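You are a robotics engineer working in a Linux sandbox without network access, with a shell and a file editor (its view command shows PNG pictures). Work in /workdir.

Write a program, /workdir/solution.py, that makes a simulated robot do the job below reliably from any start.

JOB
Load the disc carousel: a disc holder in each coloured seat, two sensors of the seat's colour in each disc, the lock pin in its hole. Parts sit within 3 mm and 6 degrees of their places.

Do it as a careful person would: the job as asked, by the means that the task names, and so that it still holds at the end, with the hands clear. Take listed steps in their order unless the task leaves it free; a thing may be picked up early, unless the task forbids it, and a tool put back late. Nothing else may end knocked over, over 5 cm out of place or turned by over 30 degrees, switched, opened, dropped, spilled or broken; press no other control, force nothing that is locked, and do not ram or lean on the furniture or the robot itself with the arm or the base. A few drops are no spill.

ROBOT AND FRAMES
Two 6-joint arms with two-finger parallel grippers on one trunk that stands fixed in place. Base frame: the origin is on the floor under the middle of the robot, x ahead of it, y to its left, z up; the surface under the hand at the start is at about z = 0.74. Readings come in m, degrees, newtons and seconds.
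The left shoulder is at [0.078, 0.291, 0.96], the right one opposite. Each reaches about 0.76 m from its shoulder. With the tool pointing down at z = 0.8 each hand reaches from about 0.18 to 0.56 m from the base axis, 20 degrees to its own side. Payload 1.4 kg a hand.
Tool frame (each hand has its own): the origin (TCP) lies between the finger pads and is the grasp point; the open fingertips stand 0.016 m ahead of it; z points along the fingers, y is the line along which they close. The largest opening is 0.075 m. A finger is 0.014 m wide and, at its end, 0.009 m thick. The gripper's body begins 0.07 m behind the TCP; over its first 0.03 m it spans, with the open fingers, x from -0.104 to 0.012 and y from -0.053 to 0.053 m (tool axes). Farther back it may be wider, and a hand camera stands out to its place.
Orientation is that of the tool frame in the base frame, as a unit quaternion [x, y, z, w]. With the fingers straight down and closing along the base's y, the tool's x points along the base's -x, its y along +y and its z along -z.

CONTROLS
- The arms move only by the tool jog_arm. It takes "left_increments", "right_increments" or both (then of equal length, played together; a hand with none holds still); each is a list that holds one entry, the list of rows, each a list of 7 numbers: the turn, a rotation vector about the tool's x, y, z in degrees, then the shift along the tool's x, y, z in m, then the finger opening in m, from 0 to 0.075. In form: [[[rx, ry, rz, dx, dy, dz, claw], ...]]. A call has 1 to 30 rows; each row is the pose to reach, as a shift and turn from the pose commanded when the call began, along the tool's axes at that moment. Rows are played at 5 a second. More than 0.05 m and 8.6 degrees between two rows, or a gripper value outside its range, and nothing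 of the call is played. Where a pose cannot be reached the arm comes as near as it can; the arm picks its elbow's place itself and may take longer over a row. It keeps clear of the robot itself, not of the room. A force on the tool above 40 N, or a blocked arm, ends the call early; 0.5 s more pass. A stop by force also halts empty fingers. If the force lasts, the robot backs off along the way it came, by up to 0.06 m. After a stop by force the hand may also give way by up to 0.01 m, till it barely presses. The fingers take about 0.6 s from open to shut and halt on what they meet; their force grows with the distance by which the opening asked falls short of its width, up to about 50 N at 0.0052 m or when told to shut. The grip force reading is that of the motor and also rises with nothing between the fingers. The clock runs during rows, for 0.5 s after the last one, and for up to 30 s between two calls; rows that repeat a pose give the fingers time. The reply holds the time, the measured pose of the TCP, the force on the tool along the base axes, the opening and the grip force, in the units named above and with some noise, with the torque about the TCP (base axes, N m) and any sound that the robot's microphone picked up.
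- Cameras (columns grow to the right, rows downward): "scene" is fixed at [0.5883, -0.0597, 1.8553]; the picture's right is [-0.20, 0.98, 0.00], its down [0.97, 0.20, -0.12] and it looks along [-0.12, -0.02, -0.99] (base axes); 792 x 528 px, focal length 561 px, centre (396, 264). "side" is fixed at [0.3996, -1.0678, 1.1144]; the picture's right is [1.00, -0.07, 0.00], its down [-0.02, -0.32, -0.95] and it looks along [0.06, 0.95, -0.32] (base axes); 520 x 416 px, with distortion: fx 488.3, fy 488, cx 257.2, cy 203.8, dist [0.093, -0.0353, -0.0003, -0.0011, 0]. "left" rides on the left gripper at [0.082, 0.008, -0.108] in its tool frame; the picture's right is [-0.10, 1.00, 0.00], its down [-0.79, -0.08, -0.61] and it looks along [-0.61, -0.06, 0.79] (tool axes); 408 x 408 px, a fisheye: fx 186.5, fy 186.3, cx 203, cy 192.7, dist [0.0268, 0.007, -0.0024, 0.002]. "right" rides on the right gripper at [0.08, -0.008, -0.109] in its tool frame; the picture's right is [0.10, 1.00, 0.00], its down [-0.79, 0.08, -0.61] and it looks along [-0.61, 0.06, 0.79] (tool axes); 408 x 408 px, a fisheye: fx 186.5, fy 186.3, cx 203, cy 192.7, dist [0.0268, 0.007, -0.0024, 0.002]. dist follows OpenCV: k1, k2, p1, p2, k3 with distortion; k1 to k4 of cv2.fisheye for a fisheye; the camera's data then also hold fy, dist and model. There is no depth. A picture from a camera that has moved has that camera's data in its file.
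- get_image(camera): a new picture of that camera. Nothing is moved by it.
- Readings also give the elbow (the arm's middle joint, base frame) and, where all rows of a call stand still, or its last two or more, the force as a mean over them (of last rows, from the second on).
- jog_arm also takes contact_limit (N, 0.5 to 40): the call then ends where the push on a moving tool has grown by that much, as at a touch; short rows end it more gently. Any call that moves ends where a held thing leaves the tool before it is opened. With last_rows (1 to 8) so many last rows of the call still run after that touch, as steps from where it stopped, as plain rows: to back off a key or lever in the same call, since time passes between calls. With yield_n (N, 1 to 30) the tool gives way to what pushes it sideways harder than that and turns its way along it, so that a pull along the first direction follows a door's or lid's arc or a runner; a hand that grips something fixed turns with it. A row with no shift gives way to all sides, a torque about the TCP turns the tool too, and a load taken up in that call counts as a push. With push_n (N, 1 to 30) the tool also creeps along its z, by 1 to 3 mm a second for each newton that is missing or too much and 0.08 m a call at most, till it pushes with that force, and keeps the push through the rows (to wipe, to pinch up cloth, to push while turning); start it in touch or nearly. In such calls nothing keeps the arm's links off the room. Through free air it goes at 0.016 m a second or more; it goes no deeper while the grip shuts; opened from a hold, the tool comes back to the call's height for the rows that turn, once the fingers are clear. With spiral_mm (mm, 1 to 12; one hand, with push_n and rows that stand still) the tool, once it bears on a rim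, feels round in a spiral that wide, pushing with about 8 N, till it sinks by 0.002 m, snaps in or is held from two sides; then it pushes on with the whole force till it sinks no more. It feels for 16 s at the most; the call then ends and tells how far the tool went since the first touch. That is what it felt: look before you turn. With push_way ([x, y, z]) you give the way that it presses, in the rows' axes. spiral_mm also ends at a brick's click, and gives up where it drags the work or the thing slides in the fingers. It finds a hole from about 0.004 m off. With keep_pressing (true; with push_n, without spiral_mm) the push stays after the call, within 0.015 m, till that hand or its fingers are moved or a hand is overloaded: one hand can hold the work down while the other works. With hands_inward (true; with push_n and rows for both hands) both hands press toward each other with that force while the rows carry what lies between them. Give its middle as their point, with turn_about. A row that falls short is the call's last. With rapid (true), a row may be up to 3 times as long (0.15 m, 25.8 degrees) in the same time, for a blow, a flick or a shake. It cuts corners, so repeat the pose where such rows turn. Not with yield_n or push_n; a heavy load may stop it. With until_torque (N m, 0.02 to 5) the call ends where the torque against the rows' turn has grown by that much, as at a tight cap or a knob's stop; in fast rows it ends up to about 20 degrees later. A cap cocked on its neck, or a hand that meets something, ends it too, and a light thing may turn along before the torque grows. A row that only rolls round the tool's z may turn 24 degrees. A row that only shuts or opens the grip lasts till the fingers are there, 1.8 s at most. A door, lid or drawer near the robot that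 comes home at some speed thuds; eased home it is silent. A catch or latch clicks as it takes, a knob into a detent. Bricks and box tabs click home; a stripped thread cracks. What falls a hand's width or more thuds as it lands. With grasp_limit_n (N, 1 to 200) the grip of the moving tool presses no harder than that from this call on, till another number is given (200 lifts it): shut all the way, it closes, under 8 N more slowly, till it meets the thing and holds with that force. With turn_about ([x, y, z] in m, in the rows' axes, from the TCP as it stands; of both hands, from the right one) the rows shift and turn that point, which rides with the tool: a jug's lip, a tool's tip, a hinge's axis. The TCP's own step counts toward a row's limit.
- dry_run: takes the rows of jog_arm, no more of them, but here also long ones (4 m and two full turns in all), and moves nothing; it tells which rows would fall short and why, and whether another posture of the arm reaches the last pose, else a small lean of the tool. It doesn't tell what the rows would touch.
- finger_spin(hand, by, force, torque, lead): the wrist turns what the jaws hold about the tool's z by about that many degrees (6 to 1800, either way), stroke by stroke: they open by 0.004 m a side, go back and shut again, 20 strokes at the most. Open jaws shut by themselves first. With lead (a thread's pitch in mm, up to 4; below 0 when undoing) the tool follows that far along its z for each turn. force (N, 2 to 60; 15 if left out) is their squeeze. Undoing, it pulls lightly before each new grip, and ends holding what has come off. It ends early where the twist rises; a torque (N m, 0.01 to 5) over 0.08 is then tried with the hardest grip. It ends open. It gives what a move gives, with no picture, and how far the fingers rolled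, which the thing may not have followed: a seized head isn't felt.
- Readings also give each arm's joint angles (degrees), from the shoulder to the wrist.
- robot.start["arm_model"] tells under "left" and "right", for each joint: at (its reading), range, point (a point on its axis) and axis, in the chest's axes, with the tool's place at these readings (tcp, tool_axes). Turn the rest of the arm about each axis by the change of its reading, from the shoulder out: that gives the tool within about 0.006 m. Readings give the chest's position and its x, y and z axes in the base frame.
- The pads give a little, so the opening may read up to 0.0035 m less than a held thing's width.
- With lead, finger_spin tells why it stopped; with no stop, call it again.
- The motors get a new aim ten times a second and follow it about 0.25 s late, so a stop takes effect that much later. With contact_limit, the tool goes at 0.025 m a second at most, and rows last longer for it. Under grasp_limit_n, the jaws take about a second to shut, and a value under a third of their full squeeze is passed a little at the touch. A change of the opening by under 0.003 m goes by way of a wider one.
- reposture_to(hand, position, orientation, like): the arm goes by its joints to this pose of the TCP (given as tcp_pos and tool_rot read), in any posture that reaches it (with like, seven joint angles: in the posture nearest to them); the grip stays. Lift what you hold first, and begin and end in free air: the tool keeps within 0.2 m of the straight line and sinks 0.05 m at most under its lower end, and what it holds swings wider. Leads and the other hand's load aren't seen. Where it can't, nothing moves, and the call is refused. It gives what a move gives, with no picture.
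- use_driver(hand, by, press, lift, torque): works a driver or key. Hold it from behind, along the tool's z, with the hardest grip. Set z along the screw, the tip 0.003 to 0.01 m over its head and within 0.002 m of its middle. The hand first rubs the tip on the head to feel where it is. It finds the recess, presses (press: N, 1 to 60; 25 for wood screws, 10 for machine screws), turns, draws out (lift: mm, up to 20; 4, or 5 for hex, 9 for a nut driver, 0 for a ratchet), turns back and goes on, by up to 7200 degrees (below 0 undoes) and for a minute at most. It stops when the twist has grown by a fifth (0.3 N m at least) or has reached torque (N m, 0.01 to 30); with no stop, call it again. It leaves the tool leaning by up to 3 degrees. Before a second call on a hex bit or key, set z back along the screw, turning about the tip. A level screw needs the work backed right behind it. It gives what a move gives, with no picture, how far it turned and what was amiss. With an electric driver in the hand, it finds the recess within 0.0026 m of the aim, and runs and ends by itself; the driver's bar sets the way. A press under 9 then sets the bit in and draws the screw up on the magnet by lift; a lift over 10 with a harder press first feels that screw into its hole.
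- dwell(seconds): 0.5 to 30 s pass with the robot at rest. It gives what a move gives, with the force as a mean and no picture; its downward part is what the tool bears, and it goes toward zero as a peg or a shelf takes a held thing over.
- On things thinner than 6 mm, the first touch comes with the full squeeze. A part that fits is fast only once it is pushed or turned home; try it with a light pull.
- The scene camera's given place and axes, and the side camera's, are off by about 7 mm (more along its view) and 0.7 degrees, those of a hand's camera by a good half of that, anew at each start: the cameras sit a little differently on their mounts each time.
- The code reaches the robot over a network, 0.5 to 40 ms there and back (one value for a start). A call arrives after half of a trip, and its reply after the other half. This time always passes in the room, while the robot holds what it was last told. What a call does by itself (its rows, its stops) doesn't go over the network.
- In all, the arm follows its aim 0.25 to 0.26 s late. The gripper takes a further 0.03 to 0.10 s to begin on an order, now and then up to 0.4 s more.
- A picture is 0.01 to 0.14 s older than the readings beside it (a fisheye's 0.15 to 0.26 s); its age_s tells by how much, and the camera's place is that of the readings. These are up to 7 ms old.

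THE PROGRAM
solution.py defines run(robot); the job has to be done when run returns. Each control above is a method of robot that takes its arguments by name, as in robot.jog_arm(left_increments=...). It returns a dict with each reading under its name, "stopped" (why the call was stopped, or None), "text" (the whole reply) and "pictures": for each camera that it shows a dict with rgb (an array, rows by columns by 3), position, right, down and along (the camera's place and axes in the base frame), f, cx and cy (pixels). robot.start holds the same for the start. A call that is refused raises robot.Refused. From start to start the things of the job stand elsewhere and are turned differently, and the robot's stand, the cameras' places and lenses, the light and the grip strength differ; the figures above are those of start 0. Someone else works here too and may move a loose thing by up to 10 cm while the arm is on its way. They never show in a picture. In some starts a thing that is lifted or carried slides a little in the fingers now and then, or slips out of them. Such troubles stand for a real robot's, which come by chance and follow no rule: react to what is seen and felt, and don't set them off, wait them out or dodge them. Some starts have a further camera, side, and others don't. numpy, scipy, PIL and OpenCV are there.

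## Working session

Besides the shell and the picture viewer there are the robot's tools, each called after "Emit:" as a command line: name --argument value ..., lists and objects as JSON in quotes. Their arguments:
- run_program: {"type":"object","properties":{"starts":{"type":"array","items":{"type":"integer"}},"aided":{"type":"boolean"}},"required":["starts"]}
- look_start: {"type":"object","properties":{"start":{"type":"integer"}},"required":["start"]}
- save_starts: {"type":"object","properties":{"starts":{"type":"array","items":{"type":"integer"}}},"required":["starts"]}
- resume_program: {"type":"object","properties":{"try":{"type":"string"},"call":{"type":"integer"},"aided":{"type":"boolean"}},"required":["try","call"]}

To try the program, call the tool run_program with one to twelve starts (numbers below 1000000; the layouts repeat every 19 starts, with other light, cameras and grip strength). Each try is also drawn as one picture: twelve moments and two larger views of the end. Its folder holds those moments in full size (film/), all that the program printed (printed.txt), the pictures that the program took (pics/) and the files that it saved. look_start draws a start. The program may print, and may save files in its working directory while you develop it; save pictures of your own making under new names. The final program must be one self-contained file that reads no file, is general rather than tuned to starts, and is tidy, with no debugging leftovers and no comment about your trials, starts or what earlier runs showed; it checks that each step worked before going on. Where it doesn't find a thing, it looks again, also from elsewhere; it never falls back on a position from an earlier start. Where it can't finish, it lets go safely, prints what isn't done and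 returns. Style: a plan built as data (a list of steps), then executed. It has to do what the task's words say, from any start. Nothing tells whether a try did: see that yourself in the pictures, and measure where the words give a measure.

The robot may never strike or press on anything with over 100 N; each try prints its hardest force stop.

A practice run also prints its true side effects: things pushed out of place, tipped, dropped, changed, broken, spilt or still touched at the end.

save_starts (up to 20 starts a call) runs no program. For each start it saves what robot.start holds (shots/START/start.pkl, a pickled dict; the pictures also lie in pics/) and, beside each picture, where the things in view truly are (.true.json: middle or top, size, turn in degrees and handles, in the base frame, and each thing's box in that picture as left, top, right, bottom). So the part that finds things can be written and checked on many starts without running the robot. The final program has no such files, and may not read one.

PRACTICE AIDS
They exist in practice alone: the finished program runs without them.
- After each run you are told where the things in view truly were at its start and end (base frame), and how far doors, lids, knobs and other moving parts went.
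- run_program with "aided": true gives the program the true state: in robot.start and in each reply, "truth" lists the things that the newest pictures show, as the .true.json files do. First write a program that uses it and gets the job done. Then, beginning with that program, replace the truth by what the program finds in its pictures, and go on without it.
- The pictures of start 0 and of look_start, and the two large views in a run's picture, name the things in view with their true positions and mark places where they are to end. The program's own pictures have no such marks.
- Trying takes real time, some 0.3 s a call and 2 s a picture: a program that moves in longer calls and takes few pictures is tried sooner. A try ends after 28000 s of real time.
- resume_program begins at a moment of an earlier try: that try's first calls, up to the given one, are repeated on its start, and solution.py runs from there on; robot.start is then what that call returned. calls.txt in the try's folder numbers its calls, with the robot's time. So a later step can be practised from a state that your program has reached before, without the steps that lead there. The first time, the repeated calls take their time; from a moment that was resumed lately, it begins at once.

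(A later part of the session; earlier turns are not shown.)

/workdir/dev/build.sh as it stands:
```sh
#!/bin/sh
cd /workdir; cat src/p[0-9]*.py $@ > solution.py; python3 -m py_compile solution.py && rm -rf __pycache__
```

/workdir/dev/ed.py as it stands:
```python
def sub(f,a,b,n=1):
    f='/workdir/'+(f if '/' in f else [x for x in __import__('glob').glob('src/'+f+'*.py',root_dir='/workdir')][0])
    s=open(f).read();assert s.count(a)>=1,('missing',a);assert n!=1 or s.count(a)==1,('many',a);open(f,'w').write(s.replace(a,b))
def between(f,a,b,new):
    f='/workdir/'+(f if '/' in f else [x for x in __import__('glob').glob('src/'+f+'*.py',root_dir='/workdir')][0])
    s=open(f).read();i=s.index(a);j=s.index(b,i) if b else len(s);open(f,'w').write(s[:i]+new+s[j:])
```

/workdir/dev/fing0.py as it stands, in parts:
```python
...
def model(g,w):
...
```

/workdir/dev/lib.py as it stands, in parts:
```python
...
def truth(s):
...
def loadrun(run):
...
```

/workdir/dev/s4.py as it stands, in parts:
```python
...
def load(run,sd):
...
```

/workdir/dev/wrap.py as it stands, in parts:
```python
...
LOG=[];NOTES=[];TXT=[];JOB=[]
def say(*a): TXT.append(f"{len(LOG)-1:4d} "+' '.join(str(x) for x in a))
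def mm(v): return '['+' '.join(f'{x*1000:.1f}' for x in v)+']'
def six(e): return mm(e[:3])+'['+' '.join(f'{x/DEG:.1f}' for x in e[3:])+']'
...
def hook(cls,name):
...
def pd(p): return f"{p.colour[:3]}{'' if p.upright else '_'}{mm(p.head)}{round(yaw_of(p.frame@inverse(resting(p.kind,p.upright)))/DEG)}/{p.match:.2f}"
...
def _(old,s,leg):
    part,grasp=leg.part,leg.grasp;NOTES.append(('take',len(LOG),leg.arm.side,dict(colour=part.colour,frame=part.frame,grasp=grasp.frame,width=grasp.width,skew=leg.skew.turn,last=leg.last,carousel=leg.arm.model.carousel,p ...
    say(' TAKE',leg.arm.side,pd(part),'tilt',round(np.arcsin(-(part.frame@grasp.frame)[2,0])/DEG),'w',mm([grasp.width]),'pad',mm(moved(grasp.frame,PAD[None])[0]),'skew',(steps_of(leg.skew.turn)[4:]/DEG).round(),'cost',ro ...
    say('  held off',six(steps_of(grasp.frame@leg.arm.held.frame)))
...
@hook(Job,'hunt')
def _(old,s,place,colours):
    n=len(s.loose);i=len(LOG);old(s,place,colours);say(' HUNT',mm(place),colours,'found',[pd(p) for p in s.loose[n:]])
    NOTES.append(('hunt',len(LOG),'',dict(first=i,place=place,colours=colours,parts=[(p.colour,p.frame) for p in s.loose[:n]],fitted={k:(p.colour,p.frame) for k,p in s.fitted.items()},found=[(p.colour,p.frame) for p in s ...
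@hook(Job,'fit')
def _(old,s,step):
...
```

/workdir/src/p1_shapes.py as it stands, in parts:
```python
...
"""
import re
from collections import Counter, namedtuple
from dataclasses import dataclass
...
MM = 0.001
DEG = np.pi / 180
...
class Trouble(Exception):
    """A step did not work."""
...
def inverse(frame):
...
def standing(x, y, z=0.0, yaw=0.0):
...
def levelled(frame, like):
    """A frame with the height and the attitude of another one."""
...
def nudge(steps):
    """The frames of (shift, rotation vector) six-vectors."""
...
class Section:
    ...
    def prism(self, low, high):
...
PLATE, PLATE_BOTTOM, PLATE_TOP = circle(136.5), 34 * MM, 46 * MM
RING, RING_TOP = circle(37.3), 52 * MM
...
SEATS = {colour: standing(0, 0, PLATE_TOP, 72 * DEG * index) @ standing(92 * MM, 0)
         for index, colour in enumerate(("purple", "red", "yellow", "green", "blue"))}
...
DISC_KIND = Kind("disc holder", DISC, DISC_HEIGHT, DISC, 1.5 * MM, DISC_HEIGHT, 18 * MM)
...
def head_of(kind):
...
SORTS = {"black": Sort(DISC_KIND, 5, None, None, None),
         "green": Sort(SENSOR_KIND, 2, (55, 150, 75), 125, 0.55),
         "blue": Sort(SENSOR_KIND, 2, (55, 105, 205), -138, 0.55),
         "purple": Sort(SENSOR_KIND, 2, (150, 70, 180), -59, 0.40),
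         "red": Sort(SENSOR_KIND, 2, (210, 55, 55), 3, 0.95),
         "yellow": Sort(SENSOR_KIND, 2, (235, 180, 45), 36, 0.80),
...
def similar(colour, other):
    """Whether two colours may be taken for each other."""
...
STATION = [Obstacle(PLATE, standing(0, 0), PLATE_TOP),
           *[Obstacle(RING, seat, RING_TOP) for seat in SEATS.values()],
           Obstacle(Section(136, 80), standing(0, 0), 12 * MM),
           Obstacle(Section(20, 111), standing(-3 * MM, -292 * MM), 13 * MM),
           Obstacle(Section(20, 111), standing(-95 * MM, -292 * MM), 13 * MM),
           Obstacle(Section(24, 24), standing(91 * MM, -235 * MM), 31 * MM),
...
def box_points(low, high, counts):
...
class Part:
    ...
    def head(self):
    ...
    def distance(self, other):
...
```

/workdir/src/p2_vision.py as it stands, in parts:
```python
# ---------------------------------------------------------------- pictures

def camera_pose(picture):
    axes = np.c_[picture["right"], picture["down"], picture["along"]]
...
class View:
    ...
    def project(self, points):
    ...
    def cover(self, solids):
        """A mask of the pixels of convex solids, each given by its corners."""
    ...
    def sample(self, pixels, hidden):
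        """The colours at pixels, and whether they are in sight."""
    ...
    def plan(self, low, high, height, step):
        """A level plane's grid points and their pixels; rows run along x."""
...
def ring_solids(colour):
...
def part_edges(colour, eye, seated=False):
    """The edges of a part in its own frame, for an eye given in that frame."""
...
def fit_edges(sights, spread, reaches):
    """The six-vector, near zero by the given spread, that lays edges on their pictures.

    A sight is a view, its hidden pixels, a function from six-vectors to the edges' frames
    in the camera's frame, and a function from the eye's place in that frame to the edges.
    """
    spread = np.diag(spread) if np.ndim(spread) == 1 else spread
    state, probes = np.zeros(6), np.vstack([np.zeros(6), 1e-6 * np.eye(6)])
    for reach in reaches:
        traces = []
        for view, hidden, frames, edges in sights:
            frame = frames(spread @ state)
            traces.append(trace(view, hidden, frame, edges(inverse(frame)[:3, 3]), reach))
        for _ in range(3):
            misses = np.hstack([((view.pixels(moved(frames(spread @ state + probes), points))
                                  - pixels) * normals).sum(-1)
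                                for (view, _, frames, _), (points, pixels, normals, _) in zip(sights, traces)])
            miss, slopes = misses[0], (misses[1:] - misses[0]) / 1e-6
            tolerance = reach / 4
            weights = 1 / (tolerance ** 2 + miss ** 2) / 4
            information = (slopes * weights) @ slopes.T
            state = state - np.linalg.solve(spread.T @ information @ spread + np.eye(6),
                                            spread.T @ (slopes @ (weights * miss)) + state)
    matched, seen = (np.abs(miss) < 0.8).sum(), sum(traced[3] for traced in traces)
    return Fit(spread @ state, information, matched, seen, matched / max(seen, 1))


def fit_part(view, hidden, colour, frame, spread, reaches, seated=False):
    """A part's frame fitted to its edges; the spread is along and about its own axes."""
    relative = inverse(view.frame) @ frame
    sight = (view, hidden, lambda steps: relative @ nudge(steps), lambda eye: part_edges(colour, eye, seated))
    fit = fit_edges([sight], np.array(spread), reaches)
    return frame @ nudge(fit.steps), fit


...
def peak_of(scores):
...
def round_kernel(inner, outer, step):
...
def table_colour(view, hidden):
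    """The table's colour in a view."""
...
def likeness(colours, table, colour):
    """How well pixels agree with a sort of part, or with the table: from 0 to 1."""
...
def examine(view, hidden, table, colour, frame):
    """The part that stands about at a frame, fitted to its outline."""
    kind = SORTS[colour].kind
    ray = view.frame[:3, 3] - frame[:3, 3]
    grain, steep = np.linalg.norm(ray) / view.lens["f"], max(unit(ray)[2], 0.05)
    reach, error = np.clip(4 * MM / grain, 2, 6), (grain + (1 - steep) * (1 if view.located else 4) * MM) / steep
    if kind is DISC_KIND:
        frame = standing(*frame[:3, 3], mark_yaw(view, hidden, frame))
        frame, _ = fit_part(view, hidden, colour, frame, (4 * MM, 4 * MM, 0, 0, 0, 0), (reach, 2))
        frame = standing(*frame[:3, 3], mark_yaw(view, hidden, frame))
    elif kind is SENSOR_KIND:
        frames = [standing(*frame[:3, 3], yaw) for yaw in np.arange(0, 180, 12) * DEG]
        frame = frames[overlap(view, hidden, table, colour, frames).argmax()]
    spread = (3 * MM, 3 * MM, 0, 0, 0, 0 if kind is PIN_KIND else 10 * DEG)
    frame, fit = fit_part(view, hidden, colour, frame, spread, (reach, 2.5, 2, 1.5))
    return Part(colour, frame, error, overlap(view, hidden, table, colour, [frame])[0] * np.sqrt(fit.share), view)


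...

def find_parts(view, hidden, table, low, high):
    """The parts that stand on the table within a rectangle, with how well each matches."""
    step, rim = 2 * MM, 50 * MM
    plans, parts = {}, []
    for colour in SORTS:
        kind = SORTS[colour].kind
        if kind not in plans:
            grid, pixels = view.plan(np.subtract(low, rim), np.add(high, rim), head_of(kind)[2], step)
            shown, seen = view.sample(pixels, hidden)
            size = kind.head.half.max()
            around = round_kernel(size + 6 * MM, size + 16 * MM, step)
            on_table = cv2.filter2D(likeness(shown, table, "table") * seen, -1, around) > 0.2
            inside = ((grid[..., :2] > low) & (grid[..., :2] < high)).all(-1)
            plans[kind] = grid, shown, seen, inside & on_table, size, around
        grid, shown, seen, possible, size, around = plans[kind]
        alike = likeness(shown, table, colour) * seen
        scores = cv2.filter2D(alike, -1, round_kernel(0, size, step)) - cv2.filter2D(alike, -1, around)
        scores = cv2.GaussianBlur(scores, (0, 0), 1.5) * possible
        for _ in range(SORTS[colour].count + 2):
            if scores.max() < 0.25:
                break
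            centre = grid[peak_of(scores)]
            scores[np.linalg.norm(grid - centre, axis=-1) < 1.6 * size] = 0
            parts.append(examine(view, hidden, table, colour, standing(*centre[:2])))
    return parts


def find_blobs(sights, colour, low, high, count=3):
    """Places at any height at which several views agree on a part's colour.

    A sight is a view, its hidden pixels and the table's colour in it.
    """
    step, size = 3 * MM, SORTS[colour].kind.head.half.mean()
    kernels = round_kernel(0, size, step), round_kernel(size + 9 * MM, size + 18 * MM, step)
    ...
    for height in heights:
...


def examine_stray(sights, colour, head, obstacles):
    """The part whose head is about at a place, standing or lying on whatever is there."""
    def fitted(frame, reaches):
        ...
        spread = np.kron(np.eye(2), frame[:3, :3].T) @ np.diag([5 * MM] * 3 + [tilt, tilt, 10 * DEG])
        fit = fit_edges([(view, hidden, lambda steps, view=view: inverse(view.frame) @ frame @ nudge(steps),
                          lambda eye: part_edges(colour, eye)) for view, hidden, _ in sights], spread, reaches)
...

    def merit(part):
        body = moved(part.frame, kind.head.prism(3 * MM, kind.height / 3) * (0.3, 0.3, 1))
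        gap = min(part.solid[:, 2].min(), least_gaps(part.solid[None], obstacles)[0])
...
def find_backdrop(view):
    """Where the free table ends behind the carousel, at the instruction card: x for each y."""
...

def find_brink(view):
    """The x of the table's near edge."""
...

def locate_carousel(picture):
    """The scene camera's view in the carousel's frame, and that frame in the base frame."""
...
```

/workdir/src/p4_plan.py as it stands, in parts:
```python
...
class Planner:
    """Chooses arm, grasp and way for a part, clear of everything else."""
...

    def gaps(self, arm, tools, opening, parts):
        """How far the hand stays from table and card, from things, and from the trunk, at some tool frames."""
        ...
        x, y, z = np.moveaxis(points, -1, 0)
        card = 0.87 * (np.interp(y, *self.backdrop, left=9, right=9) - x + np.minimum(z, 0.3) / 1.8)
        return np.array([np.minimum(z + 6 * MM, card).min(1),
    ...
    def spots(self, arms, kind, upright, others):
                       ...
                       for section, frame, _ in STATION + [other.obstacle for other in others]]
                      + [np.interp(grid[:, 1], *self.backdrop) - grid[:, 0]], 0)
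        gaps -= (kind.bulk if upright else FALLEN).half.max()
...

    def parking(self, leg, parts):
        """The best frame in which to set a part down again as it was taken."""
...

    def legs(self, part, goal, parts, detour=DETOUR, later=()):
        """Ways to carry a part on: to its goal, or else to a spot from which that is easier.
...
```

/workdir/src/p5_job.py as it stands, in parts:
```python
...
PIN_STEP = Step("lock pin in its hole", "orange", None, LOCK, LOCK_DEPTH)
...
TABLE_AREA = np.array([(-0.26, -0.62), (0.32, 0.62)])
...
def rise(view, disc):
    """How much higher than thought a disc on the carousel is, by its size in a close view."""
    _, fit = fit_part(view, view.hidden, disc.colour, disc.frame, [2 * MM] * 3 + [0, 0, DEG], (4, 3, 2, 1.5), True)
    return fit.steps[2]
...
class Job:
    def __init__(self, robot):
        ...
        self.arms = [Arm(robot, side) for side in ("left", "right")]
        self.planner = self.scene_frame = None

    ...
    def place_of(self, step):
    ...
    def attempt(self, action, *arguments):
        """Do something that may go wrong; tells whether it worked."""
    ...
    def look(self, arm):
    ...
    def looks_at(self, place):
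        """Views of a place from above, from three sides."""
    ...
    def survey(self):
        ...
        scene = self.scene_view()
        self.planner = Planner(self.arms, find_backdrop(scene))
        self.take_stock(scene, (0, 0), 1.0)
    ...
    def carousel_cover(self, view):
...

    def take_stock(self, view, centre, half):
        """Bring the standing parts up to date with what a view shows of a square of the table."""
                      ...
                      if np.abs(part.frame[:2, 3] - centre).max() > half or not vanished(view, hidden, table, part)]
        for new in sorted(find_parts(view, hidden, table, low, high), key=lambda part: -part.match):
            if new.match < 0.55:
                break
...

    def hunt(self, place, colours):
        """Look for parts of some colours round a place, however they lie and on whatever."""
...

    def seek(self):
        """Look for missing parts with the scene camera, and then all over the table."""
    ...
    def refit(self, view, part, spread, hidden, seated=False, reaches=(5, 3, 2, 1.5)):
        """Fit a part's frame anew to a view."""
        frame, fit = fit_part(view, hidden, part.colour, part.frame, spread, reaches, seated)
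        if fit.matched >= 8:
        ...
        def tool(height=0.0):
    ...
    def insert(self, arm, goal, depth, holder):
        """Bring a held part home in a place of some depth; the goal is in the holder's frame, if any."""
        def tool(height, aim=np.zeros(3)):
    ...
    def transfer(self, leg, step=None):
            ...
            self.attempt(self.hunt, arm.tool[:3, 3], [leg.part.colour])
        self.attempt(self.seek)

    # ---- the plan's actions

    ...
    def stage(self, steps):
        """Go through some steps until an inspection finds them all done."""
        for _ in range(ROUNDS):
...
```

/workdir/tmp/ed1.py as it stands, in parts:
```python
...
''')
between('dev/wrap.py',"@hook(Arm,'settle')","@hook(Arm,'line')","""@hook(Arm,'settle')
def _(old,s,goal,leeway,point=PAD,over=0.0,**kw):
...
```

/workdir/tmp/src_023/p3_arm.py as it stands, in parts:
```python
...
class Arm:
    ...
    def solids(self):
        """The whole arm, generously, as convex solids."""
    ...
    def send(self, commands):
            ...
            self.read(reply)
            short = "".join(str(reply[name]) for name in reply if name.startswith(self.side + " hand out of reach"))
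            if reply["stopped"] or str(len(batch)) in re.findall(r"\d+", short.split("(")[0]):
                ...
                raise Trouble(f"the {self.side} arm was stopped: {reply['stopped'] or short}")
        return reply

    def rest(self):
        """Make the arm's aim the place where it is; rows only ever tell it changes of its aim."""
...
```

```bash
cd /workdir; export OMP_NUM_THREADS=1 OPENBLAS_NUM_THREADS=1; python3 - <<'E'
import sys;sys.path.insert(0,'dev')
from ed import *
between('p2',"def fit_part(","\n\n# ------------",'''def fit_part(sights, colour, frame, spread, reaches, seated=False):
    """A part's frame fitted to its edges in some views, each given with its hidden pixels.

    The spread is along and about the part's own axes.
    """
    sights = [(view, hidden, lambda steps, relative=inverse(view.frame) @ frame: relative @ nudge(steps),
               lambda eye: part_edges(colour, eye, seated)) for view, hidden, *_ in sights]
    fit = fit_edges(sights, np.array(spread), reaches)
    return frame @ nudge(fit.steps), fit
''')
sub('p2',"fit_part(view, hidden, colour, frame, (4 * MM","fit_part([(view, hidden)], colour, frame, (4 * MM")
sub('p2',"fit_part(view, hidden, colour, frame, spread, (reach","fit_part([(view, hidden)], colour, frame, spread, (reach")
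sub('p5',"fit_part(view, view.hidden, disc.colour, disc.frame, [2 * MM] * 3 + [0, 0, DEG], (4, 3, 2, 1.5), True)","fit_part([(view, view.hidden)], disc.colour, disc.frame, [2 * MM] * 3 + [0, 0, DEG], (4, 3, 2, 1.5), True)")
sub('p5',"fit_part(view, hidden, part.colour, part.frame, spread, reaches, seated)","fit_part([(view, hidden)], part.colour, part.frame, spread, reaches, seated)")
between('p2',"        fit = fit_edges([(view, hidden, lambda steps, view=view: inverse(view.frame) @ frame @ nudge(steps),","\n    def merit(part)",'''        return fit_part(sights, colour, frame, spread, reaches)[0]
''')
between('p2',"def find_parts(","def find_blobs(",'''def find_parts(view, hidden, table, colour, low, high):
    """The parts of a colour that stand on the table within a rectangle, with how well each matches."""
    kind, step, rim, parts = SORTS[colour].kind, 2 * MM, 50 * MM, []
    grid, pixels = view.plan(np.subtract(low, rim), np.add(high, rim), head_of(kind)[2], step)
    colours, seen = view.sample(pixels, hidden)
    size, alike = kind.head.half.max(), likeness(colours, table, colour) * seen
    inside, around = round_kernel(0, size, step), round_kernel(size + 6 * MM, size + 16 * MM, step)
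    scores = cv2.GaussianBlur(cv2.filter2D(alike, -1, inside) - cv2.filter2D(alike, -1, around), (0, 0), 1.5)
    scores *= cv2.filter2D(likeness(colours, table, "table") * seen, -1, around) > 0.2
    scores *= ((grid[..., :2] > low) & (grid[..., :2] < high)).all(-1)
    while len(parts) < SORTS[colour].count + 2 and scores.max() > 0.25:
        centre = grid[peak_of(scores)]
        scores[np.linalg.norm(grid - centre, axis=-1) < 1.6 * size] = 0
        parts.append(examine(view, hidden, table, colour, standing(*centre[:2])))
    return parts


''')
between('p2',"def find_brink(","def locate_carousel",'''def find_floor(view):
    """Where the floor shows beyond the table's near edge, as tiles at the table's height."""
    hidden = view.hidden | view.cover([PLATE.prism(0, RING_TOP)])
    grid, pixels = view.plan((-0.4, -0.45), (-0.1, 0.45), 0, 2 * MM)
    colours, seen = view.sample(pixels, hidden)
    table = likeness(colours, table_colour(view, hidden), "table") * seen
    edge = grid[(table.sum(1) > 0.4 * seen.sum(1)).argmax(), 0, 0]
    return [box_points((-200, y, 0), (2, y + 40, 0), (2, 2, 1)) + edge * X for y in range(-720, 720, 40)]


''')
sub('p5',"        self.planner = self.scene_frame = None","        self.planner = self.scene_frame = self.floor = None")
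sub('p5',"        self.planner = Planner(self.arms, find_backdrop(scene))","        self.planner, self.floor = Planner(self.arms, find_backdrop(scene)), find_floor(scene)")
sub('p5','''        for new in sorted(find_parts(view, hidden, table, low, high), key=lambda part: -part.match):
''','''        found = [part for colour in SORTS
                 for part in find_parts(view, hidden | self.lookalikes(view, colour), table, colour, low, high)]
        for new in sorted(found, key=lambda part: -part.match):
''')
sub('p5','''    def take_stock(self''','''    def lookalikes(self, view, colour):
        """A mask of the seats and the floor, as far as they might pass for parts of a colour."""
        rings = [solid for seat in SEATS if similar(colour, seat) for solid in ring_solids(seat)]
        return view.cover(rings + self.floor * similar(colour, "yellow"))

    def take_stock(self''')
between('p5',"    def hunt(self","    def seek(",'''    def recognise(self, views, step):
        """Enter the part of a step as fitted if some views together show it in its place."""
        place, small = self.place_of(step), [part.solid for part in self.parts if part.kind is not DISC_KIND]
        sights = [(view, view.hidden | view.cover(small)) for view in views]
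        frame, fit = fit_part(sights, step.colour, place, [2 * MM] * 3 + [3 * DEG] * 3, (5, 3, 2, 1.5), True)
        turned = fit.steps[3:5] if step is PIN_STEP else fit.steps[3:]
        if fit.share > 0.6 and np.linalg.norm(fit.steps[:3]) < 2.2 * MM and np.linalg.norm(turned) < 4 * DEG:
            self.fitted[step.name] = Part(step.colour, levelled(frame, place))
        return step.name in self.fitted

    def hunt(self, place, colours, step=None):
        """Look for parts of some colours round a place, however they lie and on whatever, unless a step is done."""
        views = list(self.looks_at(place))
        if len(views) < 2 or step and self.recognise(views, step):
            return
        low, high = np.clip([place[:2] - 0.18, place[:2] + 0.18], *TABLE_AREA)
        tables = [table_colour(view, view.hidden | self.carousel_cover(view)) for view in views]
        for colour in colours:
            known = [part.solid for part in self.parts if colour == "black" or part.kind is not DISC_KIND]
            sights = [(view, view.hidden | view.cover(known) | self.lookalikes(view, colour), table)
                      for view, table in zip(views, tables)]
            obstacles = STATION + [part.obstacle for part in self.parts]
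            found = [examine_stray(sights, colour, head, obstacles) for head in find_blobs(sights, colour, low, high)
                     if head[0] < self.planner.card(head[1])]
            if any(part.match > 0.55 for part in found):
                self.loose.append(max(found, key=lambda part: part.match))

''')
sub('p4','''    def gaps(self''','''    def card(self, y):
        """The x at which the instruction card stands, for some y."""
        return np.interp(y, *self.backdrop, left=9, right=9)

    def gaps(self''')
sub('p4',"np.interp(y, *self.backdrop, left=9, right=9) - x +","self.card(y) - x +")
sub('p4',"np.interp(grid[:, 1], *self.backdrop) - grid[:, 0]","self.card(grid[:, 1]) - grid[:, 0]")
between('p4',"    def parking(","    def legs(",'''    def parkings(self, leg, parts):
        """Frames at different spots in which a part may be set down again as it was taken, the best first."""
        spots = self.spots([leg.arm], leg.part.kind, leg.part.upright, parts)
        costs = np.array([self.costs(leg.arm, frames, [leg.grasp], parts)[:, 0] for frames in spots])
        return [spots[k, costs[k].argmin()] for k in np.argsort(costs.min(1))]

''')
between('p5',"        for _ in range(3):\n            if arm.held and","        self.attempt(self.seek)\n\n    # ---- the plan",'''        for place in self.planner.parkings(leg, self.parts) if arm.held else ():
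            if arm.held and arm.width > 4 * MM:
                self.attempt(self.set_down, leg, place)
        if arm.held and arm.width > 4 * MM:
            raise Trouble("there is no spot to set the part down")
        arm.held = None
        if len(self.parts) < count:
            self.attempt(self.hunt, arm.tool[:3, 3], [leg.part.colour], step if leg.last else None)
''')
sub('p5','''                return
            self.attempt(self.seek)
''','''                return
            wanted = [step.colour for step in steps if step.name not in self.fitted]
            for part in [part for part in self.loose if part.colour in wanted]:
                self.loose.remove(part)
                self.attempt(self.hunt, part.head, [part.colour])
            self.attempt(self.seek)
''')
sub('p5','''"""Go through some steps until an inspection finds them all done."""''','''"""Go through some steps until an inspection finds them all done; parts left over get a closer look."""''')
between('p3','''            short = "".join(''',"        return reply\n\n    def rest",'''            if reply["stopped"] or any(name.startswith(self.side + " hand out of reach") for name in reply):
                astray, self.command = np.abs(self.command - self.joints).max() > 3 * DEG, self.joints
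                self.rest()
                if reply["stopped"] or astray:
                    raise Trouble(f"the {self.side} arm was stopped: {reply['stopped'] or 'out of reach'}")
''')
sub('p1',"import re\n","")
sub('dev/wrap.py',"def _(old,s,place,colours):\n    n=len(s.loose);i=len(LOG);old(s,place,colours);","def _(old,s,place,colours,step=None):\n    n=len(s.loose);i=len(LOG);old(s,place,colours,step);")
sub('dev/wrap.py',"@hook(Job,'fit')","""@hook(Job,'recognise')
def _(old,s,views,step):
    ok=old(s,views,step);say(' RECOGNISE',step.name,ok,six(LASTFIT[0].steps),LASTFIT[0].matched,LASTFIT[0].seen);return ok
LASTFIT=[];_fp=fit_part
def fit_part(*a):
    r=_fp(*a);LASTFIT[:]=[r[1]];return r
_rise=rise
def rise(view,disc):
    r=_rise(view,disc);say('  rise',mm([r]));return r
@hook(Job,'fit')""")
sub('dev/wrap.py',"say(' TAKE',leg.arm.side,pd(part),","say(' TAKE',leg.arm.side,pd(part),'' if grasp.square else 'ROUGH',")
E
grep -n "hand out of reach" runs/023*/log.txt | head -3 | cut -c1-300; cat dev/replay.py; cat dev/res.py; sh dev/build.sh dev/wrap.py
```

```text
runs/023_start16/log.txt:142: 186 TEXT {'left hand out of reach, approached as far as the arm can': "row 28 (row 28: the arm would meet the robot's body; short by 0.015 m and 0.0 degrees)"}
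runs/023_start16/log.txt:149: 194 TEXT {'left hand out of reach, approached as far as the arm can': "row 3 (row 3: the arm would meet the robot's body; short by 0.004 m and 0.0 degrees)"}
runs/023_start16/log.txt:151: 201 TEXT {'left hand out of reach, approached as far as the arm can': "row 1 (row 1: the arm would meet the robot's body; short by 0.003 m and 0.0 degrees)"}
from a1 import *
import types
def state(run,idx):
    LOG,NOTES,V=loadrun(run);C=[d for k,i,s,d in NOTES if k=='take'][0]['carousel']
    robot=types.SimpleNamespace(start=LOG[0][2]);job=Job(robot)
    for a in job.arms:
        a.model.carousel=C;v=V[max(i for i in V if i<=idx and V[i].side==a.side)]
        a.model.state=v.note['state'];a.mount=v.note['mount'];a.joints=v.note['q']
    pics=[dict(l[2]['pictures']['scene']) for l in LOG[1:] if l[0]=='get_image' and l[1]['camera']=='scene']
    for p in pics: p['rgb']=cv2.imdecode(p['rgb'],1)
    view,_=locate_carousel(pics[0]);job.scene_frame=view.frame;job.planner=Planner(job.arms,find_backdrop(view))
    return job,LOG,NOTES,V


# ---- dev resume: rebuild the job's state after call idx of an earlier run
import glob,types
def restore(robot,run,idx):
    L,N=pickle.load(open(glob.glob('/workdir/runs/'+run.replace('_','_start'))[0]+'/log.pkl','rb'))
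    r=Logged(robot);r.start=L[0][2];LOG.append(('start',{},L[0][2],0));job=Job(r)
    C=[d for k,i,s,d in N if k=='take'][0]['carousel']
    for a in job.arms: a.model.carousel=C
    pic=[dict(l[2]['pictures']['scene']) for l in L[1:] if l[0]=='get_image' and l[1]['camera']=='scene'][0];pic['rgb']=cv2.imdecode(pic['rgb'],1)
    view,_=locate_carousel(pic);job.scene_frame=view.frame;job.planner=Planner(job.arms,find_backdrop(view))
    last=None
    for k,i,s,d in N:
        if i>idx+1: break
        a=job.arms[s=='right']
        if k=='look':
            if d['located']: a.model.learn(d['q'],d['slack'],d['frame'],d['fit'][1])
            a.mount=d['mount'];a.trim=d['frame']@inverse(a.model.camera(d['q'],d['slack']))
        if k=='send': a.joints,a.command,a.slack,a.opening,a.width=d['q'],d['cmds'][-1],d['slack'],d['opening'],d['width'];last=(a,i)
        if k in('take','hunt'):
            job.loose=[Part(c,f,MM,0.9) for c,f in d['parts']];job.fitted={n:Part(c,f,MM,0.9) for n,(c,f) in d['fitted'].items()}
            for b in job.arms: b.held=None
        if k=='take': job.taken=d
        if k=='put':
            a.held=Part(job.taken['colour'],d['held']);job.loose=[p for p in job.loose if not np.allclose(p.frame,job.taken['frame'])]
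        if k=='sight': a.held.frame=d['held']
    for a in job.arms:
        lastcall=max([i for i in range(1,idx+1) if a.side+'_increments' in L[i][1] or L[i][1].get('hand')==a.side])
        if L[lastcall][0]=='reposture_to': a.command=a.joints;a.read(L[lastcall][2])
    return job
def run(robot):
    try: experiment(robot)
    except Exception: print(traceback.format_exc(limit=-4))
    finally: finish()
```

```bash
cd /workdir; export OMP_NUM_THREADS=1 OPENBLAS_NUM_THREADS=1; cat > dev/t12.py <<'E'
from lib import *
import types
for s in range(19):
    st=pickle.load(open(f'shots/{s}/start.pkl','rb'));v,C=locate_carousel(st['pictures']['scene'])
    job=Job(types.SimpleNamespace(start=st))
    for a in job.arms: a.model.carousel=C
    v.hidden|=v.cover([solid for arm in job.arms for solid in arm.solids()])
    job.floor=find_floor(v);t=time.time();job.take_stock(v,(0,0),1.0);t=time.time()-t
    P=truth(s)
    for p in P: p.frame=inverse(C)@p.frame
    false=[(q.colour,q.frame[:2,3].round(3).tolist(),round(q.match,2)) for q in job.loose if not any(p.colour==q.colour and p.distance(q)<0.025 for p in P)]
    miss=[(p.colour,p.frame[:2,3].round(3).tolist()) for p in P if not any(p.colour==q.colour and p.distance(q)<0.025 for q in job.loose) and not v.hidden[tuple(v.project(p.head).round().astype(int)[::-1].clip(0,(527,791)))]]
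    print(s,len(job.loose),round(t,1),'false',false,'miss',miss)
LOG,NOTES,V=loadrun('028_23')
pic=dict([l for l in LOG[1:] if l[1].get('camera')=='scene'][0][2]['pictures']['scene']);pic['rgb']=cv2.imdecode(pic['rgb'],1);v,C=locate_carousel(pic);job.floor=find_floor(v)
for i in (36,40,56,63):
    job.loose=[];V[i].located=True;job.take_stock(V[i],V[i].frame[:2,3],0.25);print(i,[(q.colour,q.frame[:2,3].round(3).tolist(),round(float(q.match),2)) for q in job.loose if q.colour=='yellow'])
E
python3 dev/t12.py
```

```text
0 13 1.0 false [] miss [('blue', [0.166, 0.082])]
1 11 0.8 false [] miss [('green', [-0.181, 0.063])]
2 9 0.8 false [] miss []
3 11 0.8 false [] miss [('black', [0.027, 0.182])]
4 10 0.9 false [] miss [('green', [0.086, -0.3]), ('blue', [-0.12, -0.128]), ('black', [0.028, 0.247])]
5 13 1.1 false [] miss [('blue', [-0.16, -0.22]), ('black', [-0.168, 0.021]), ('black', [-0.037, 0.172])]
6 10 0.7 false [('green', [0.162, -0.296], np.float64(0.88)), ('red', [-0.153, -0.181], np.float64(0.81)), ('yellow', [-0.156, -0.252], np.float64(0.81))] miss [('green', [0.183, -0.282]), ('red', [-0.139, -0.296]), ('red', [-0.132, -0.168]), ('yellow', [-0.134, -0.238])]
7 5 0.9 false [] miss [('blue', [0.111, -0.098]), ('black', [0.062, 0.154])]
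8 10 0.9 false [('black', [-0.132, 0.115], np.float64(0.61))] miss [('black', [-0.131, 0.09]), ('black', [-0.03, 0.166])]
9 11 1.0 false [] miss []
10 9 0.8 false [] miss [('black', [0.206, 0.242])]
11 9 0.9 false [] miss [('blue', [-0.145, -0.024]), ('blue', [-0.126, -0.126])]
12 12 1.0 false [] miss []
13 8 0.9 false [('purple', [0.076, -0.354], np.float64(0.86))] miss [('black', [-0.124, 0.129]), ('blue', [-0.142, -0.186]), ('purple', [0.086, -0.331])]
14 12 1.0 false [] miss []
15 9 1.0 false [('orange', [0.123, -0.118], np.float64(0.96)), ('purple', [0.227, -0.239], np.float64(0.91)), ('blue', [0.066, -0.135], np.float64(0.9)), ('green', [0.115, -0.292], np.float64(0.9))] miss [('green', [0.106, -0.265]), ('blue', [0.059, -0.111]), ('purple', [0.217, -0.213]), ('black', [0.143, 0.104]), ('orange', [0.115, -0.093])]
16 7 0.8 false [] miss [('blue', [0.048, -0.132])]
17 12 1.0 false [] miss [('green', [0.108, -0.09]), ('blue', [-0.108, -0.109])]
18 11 1.0 false [] miss []
36 [('yellow', [-0.164, 0.012], 0.81)]
40 [('yellow', [-0.164, 0.012], 0.77)]
56 [('yellow', [-0.172, -0.287], 0.91)]
63 [('yellow', [-0.164, 0.013], 0.88)]
```

```bash
cd /workdir; sh dev/build.sh dev/wrap.py
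```

```text
(no output)
```

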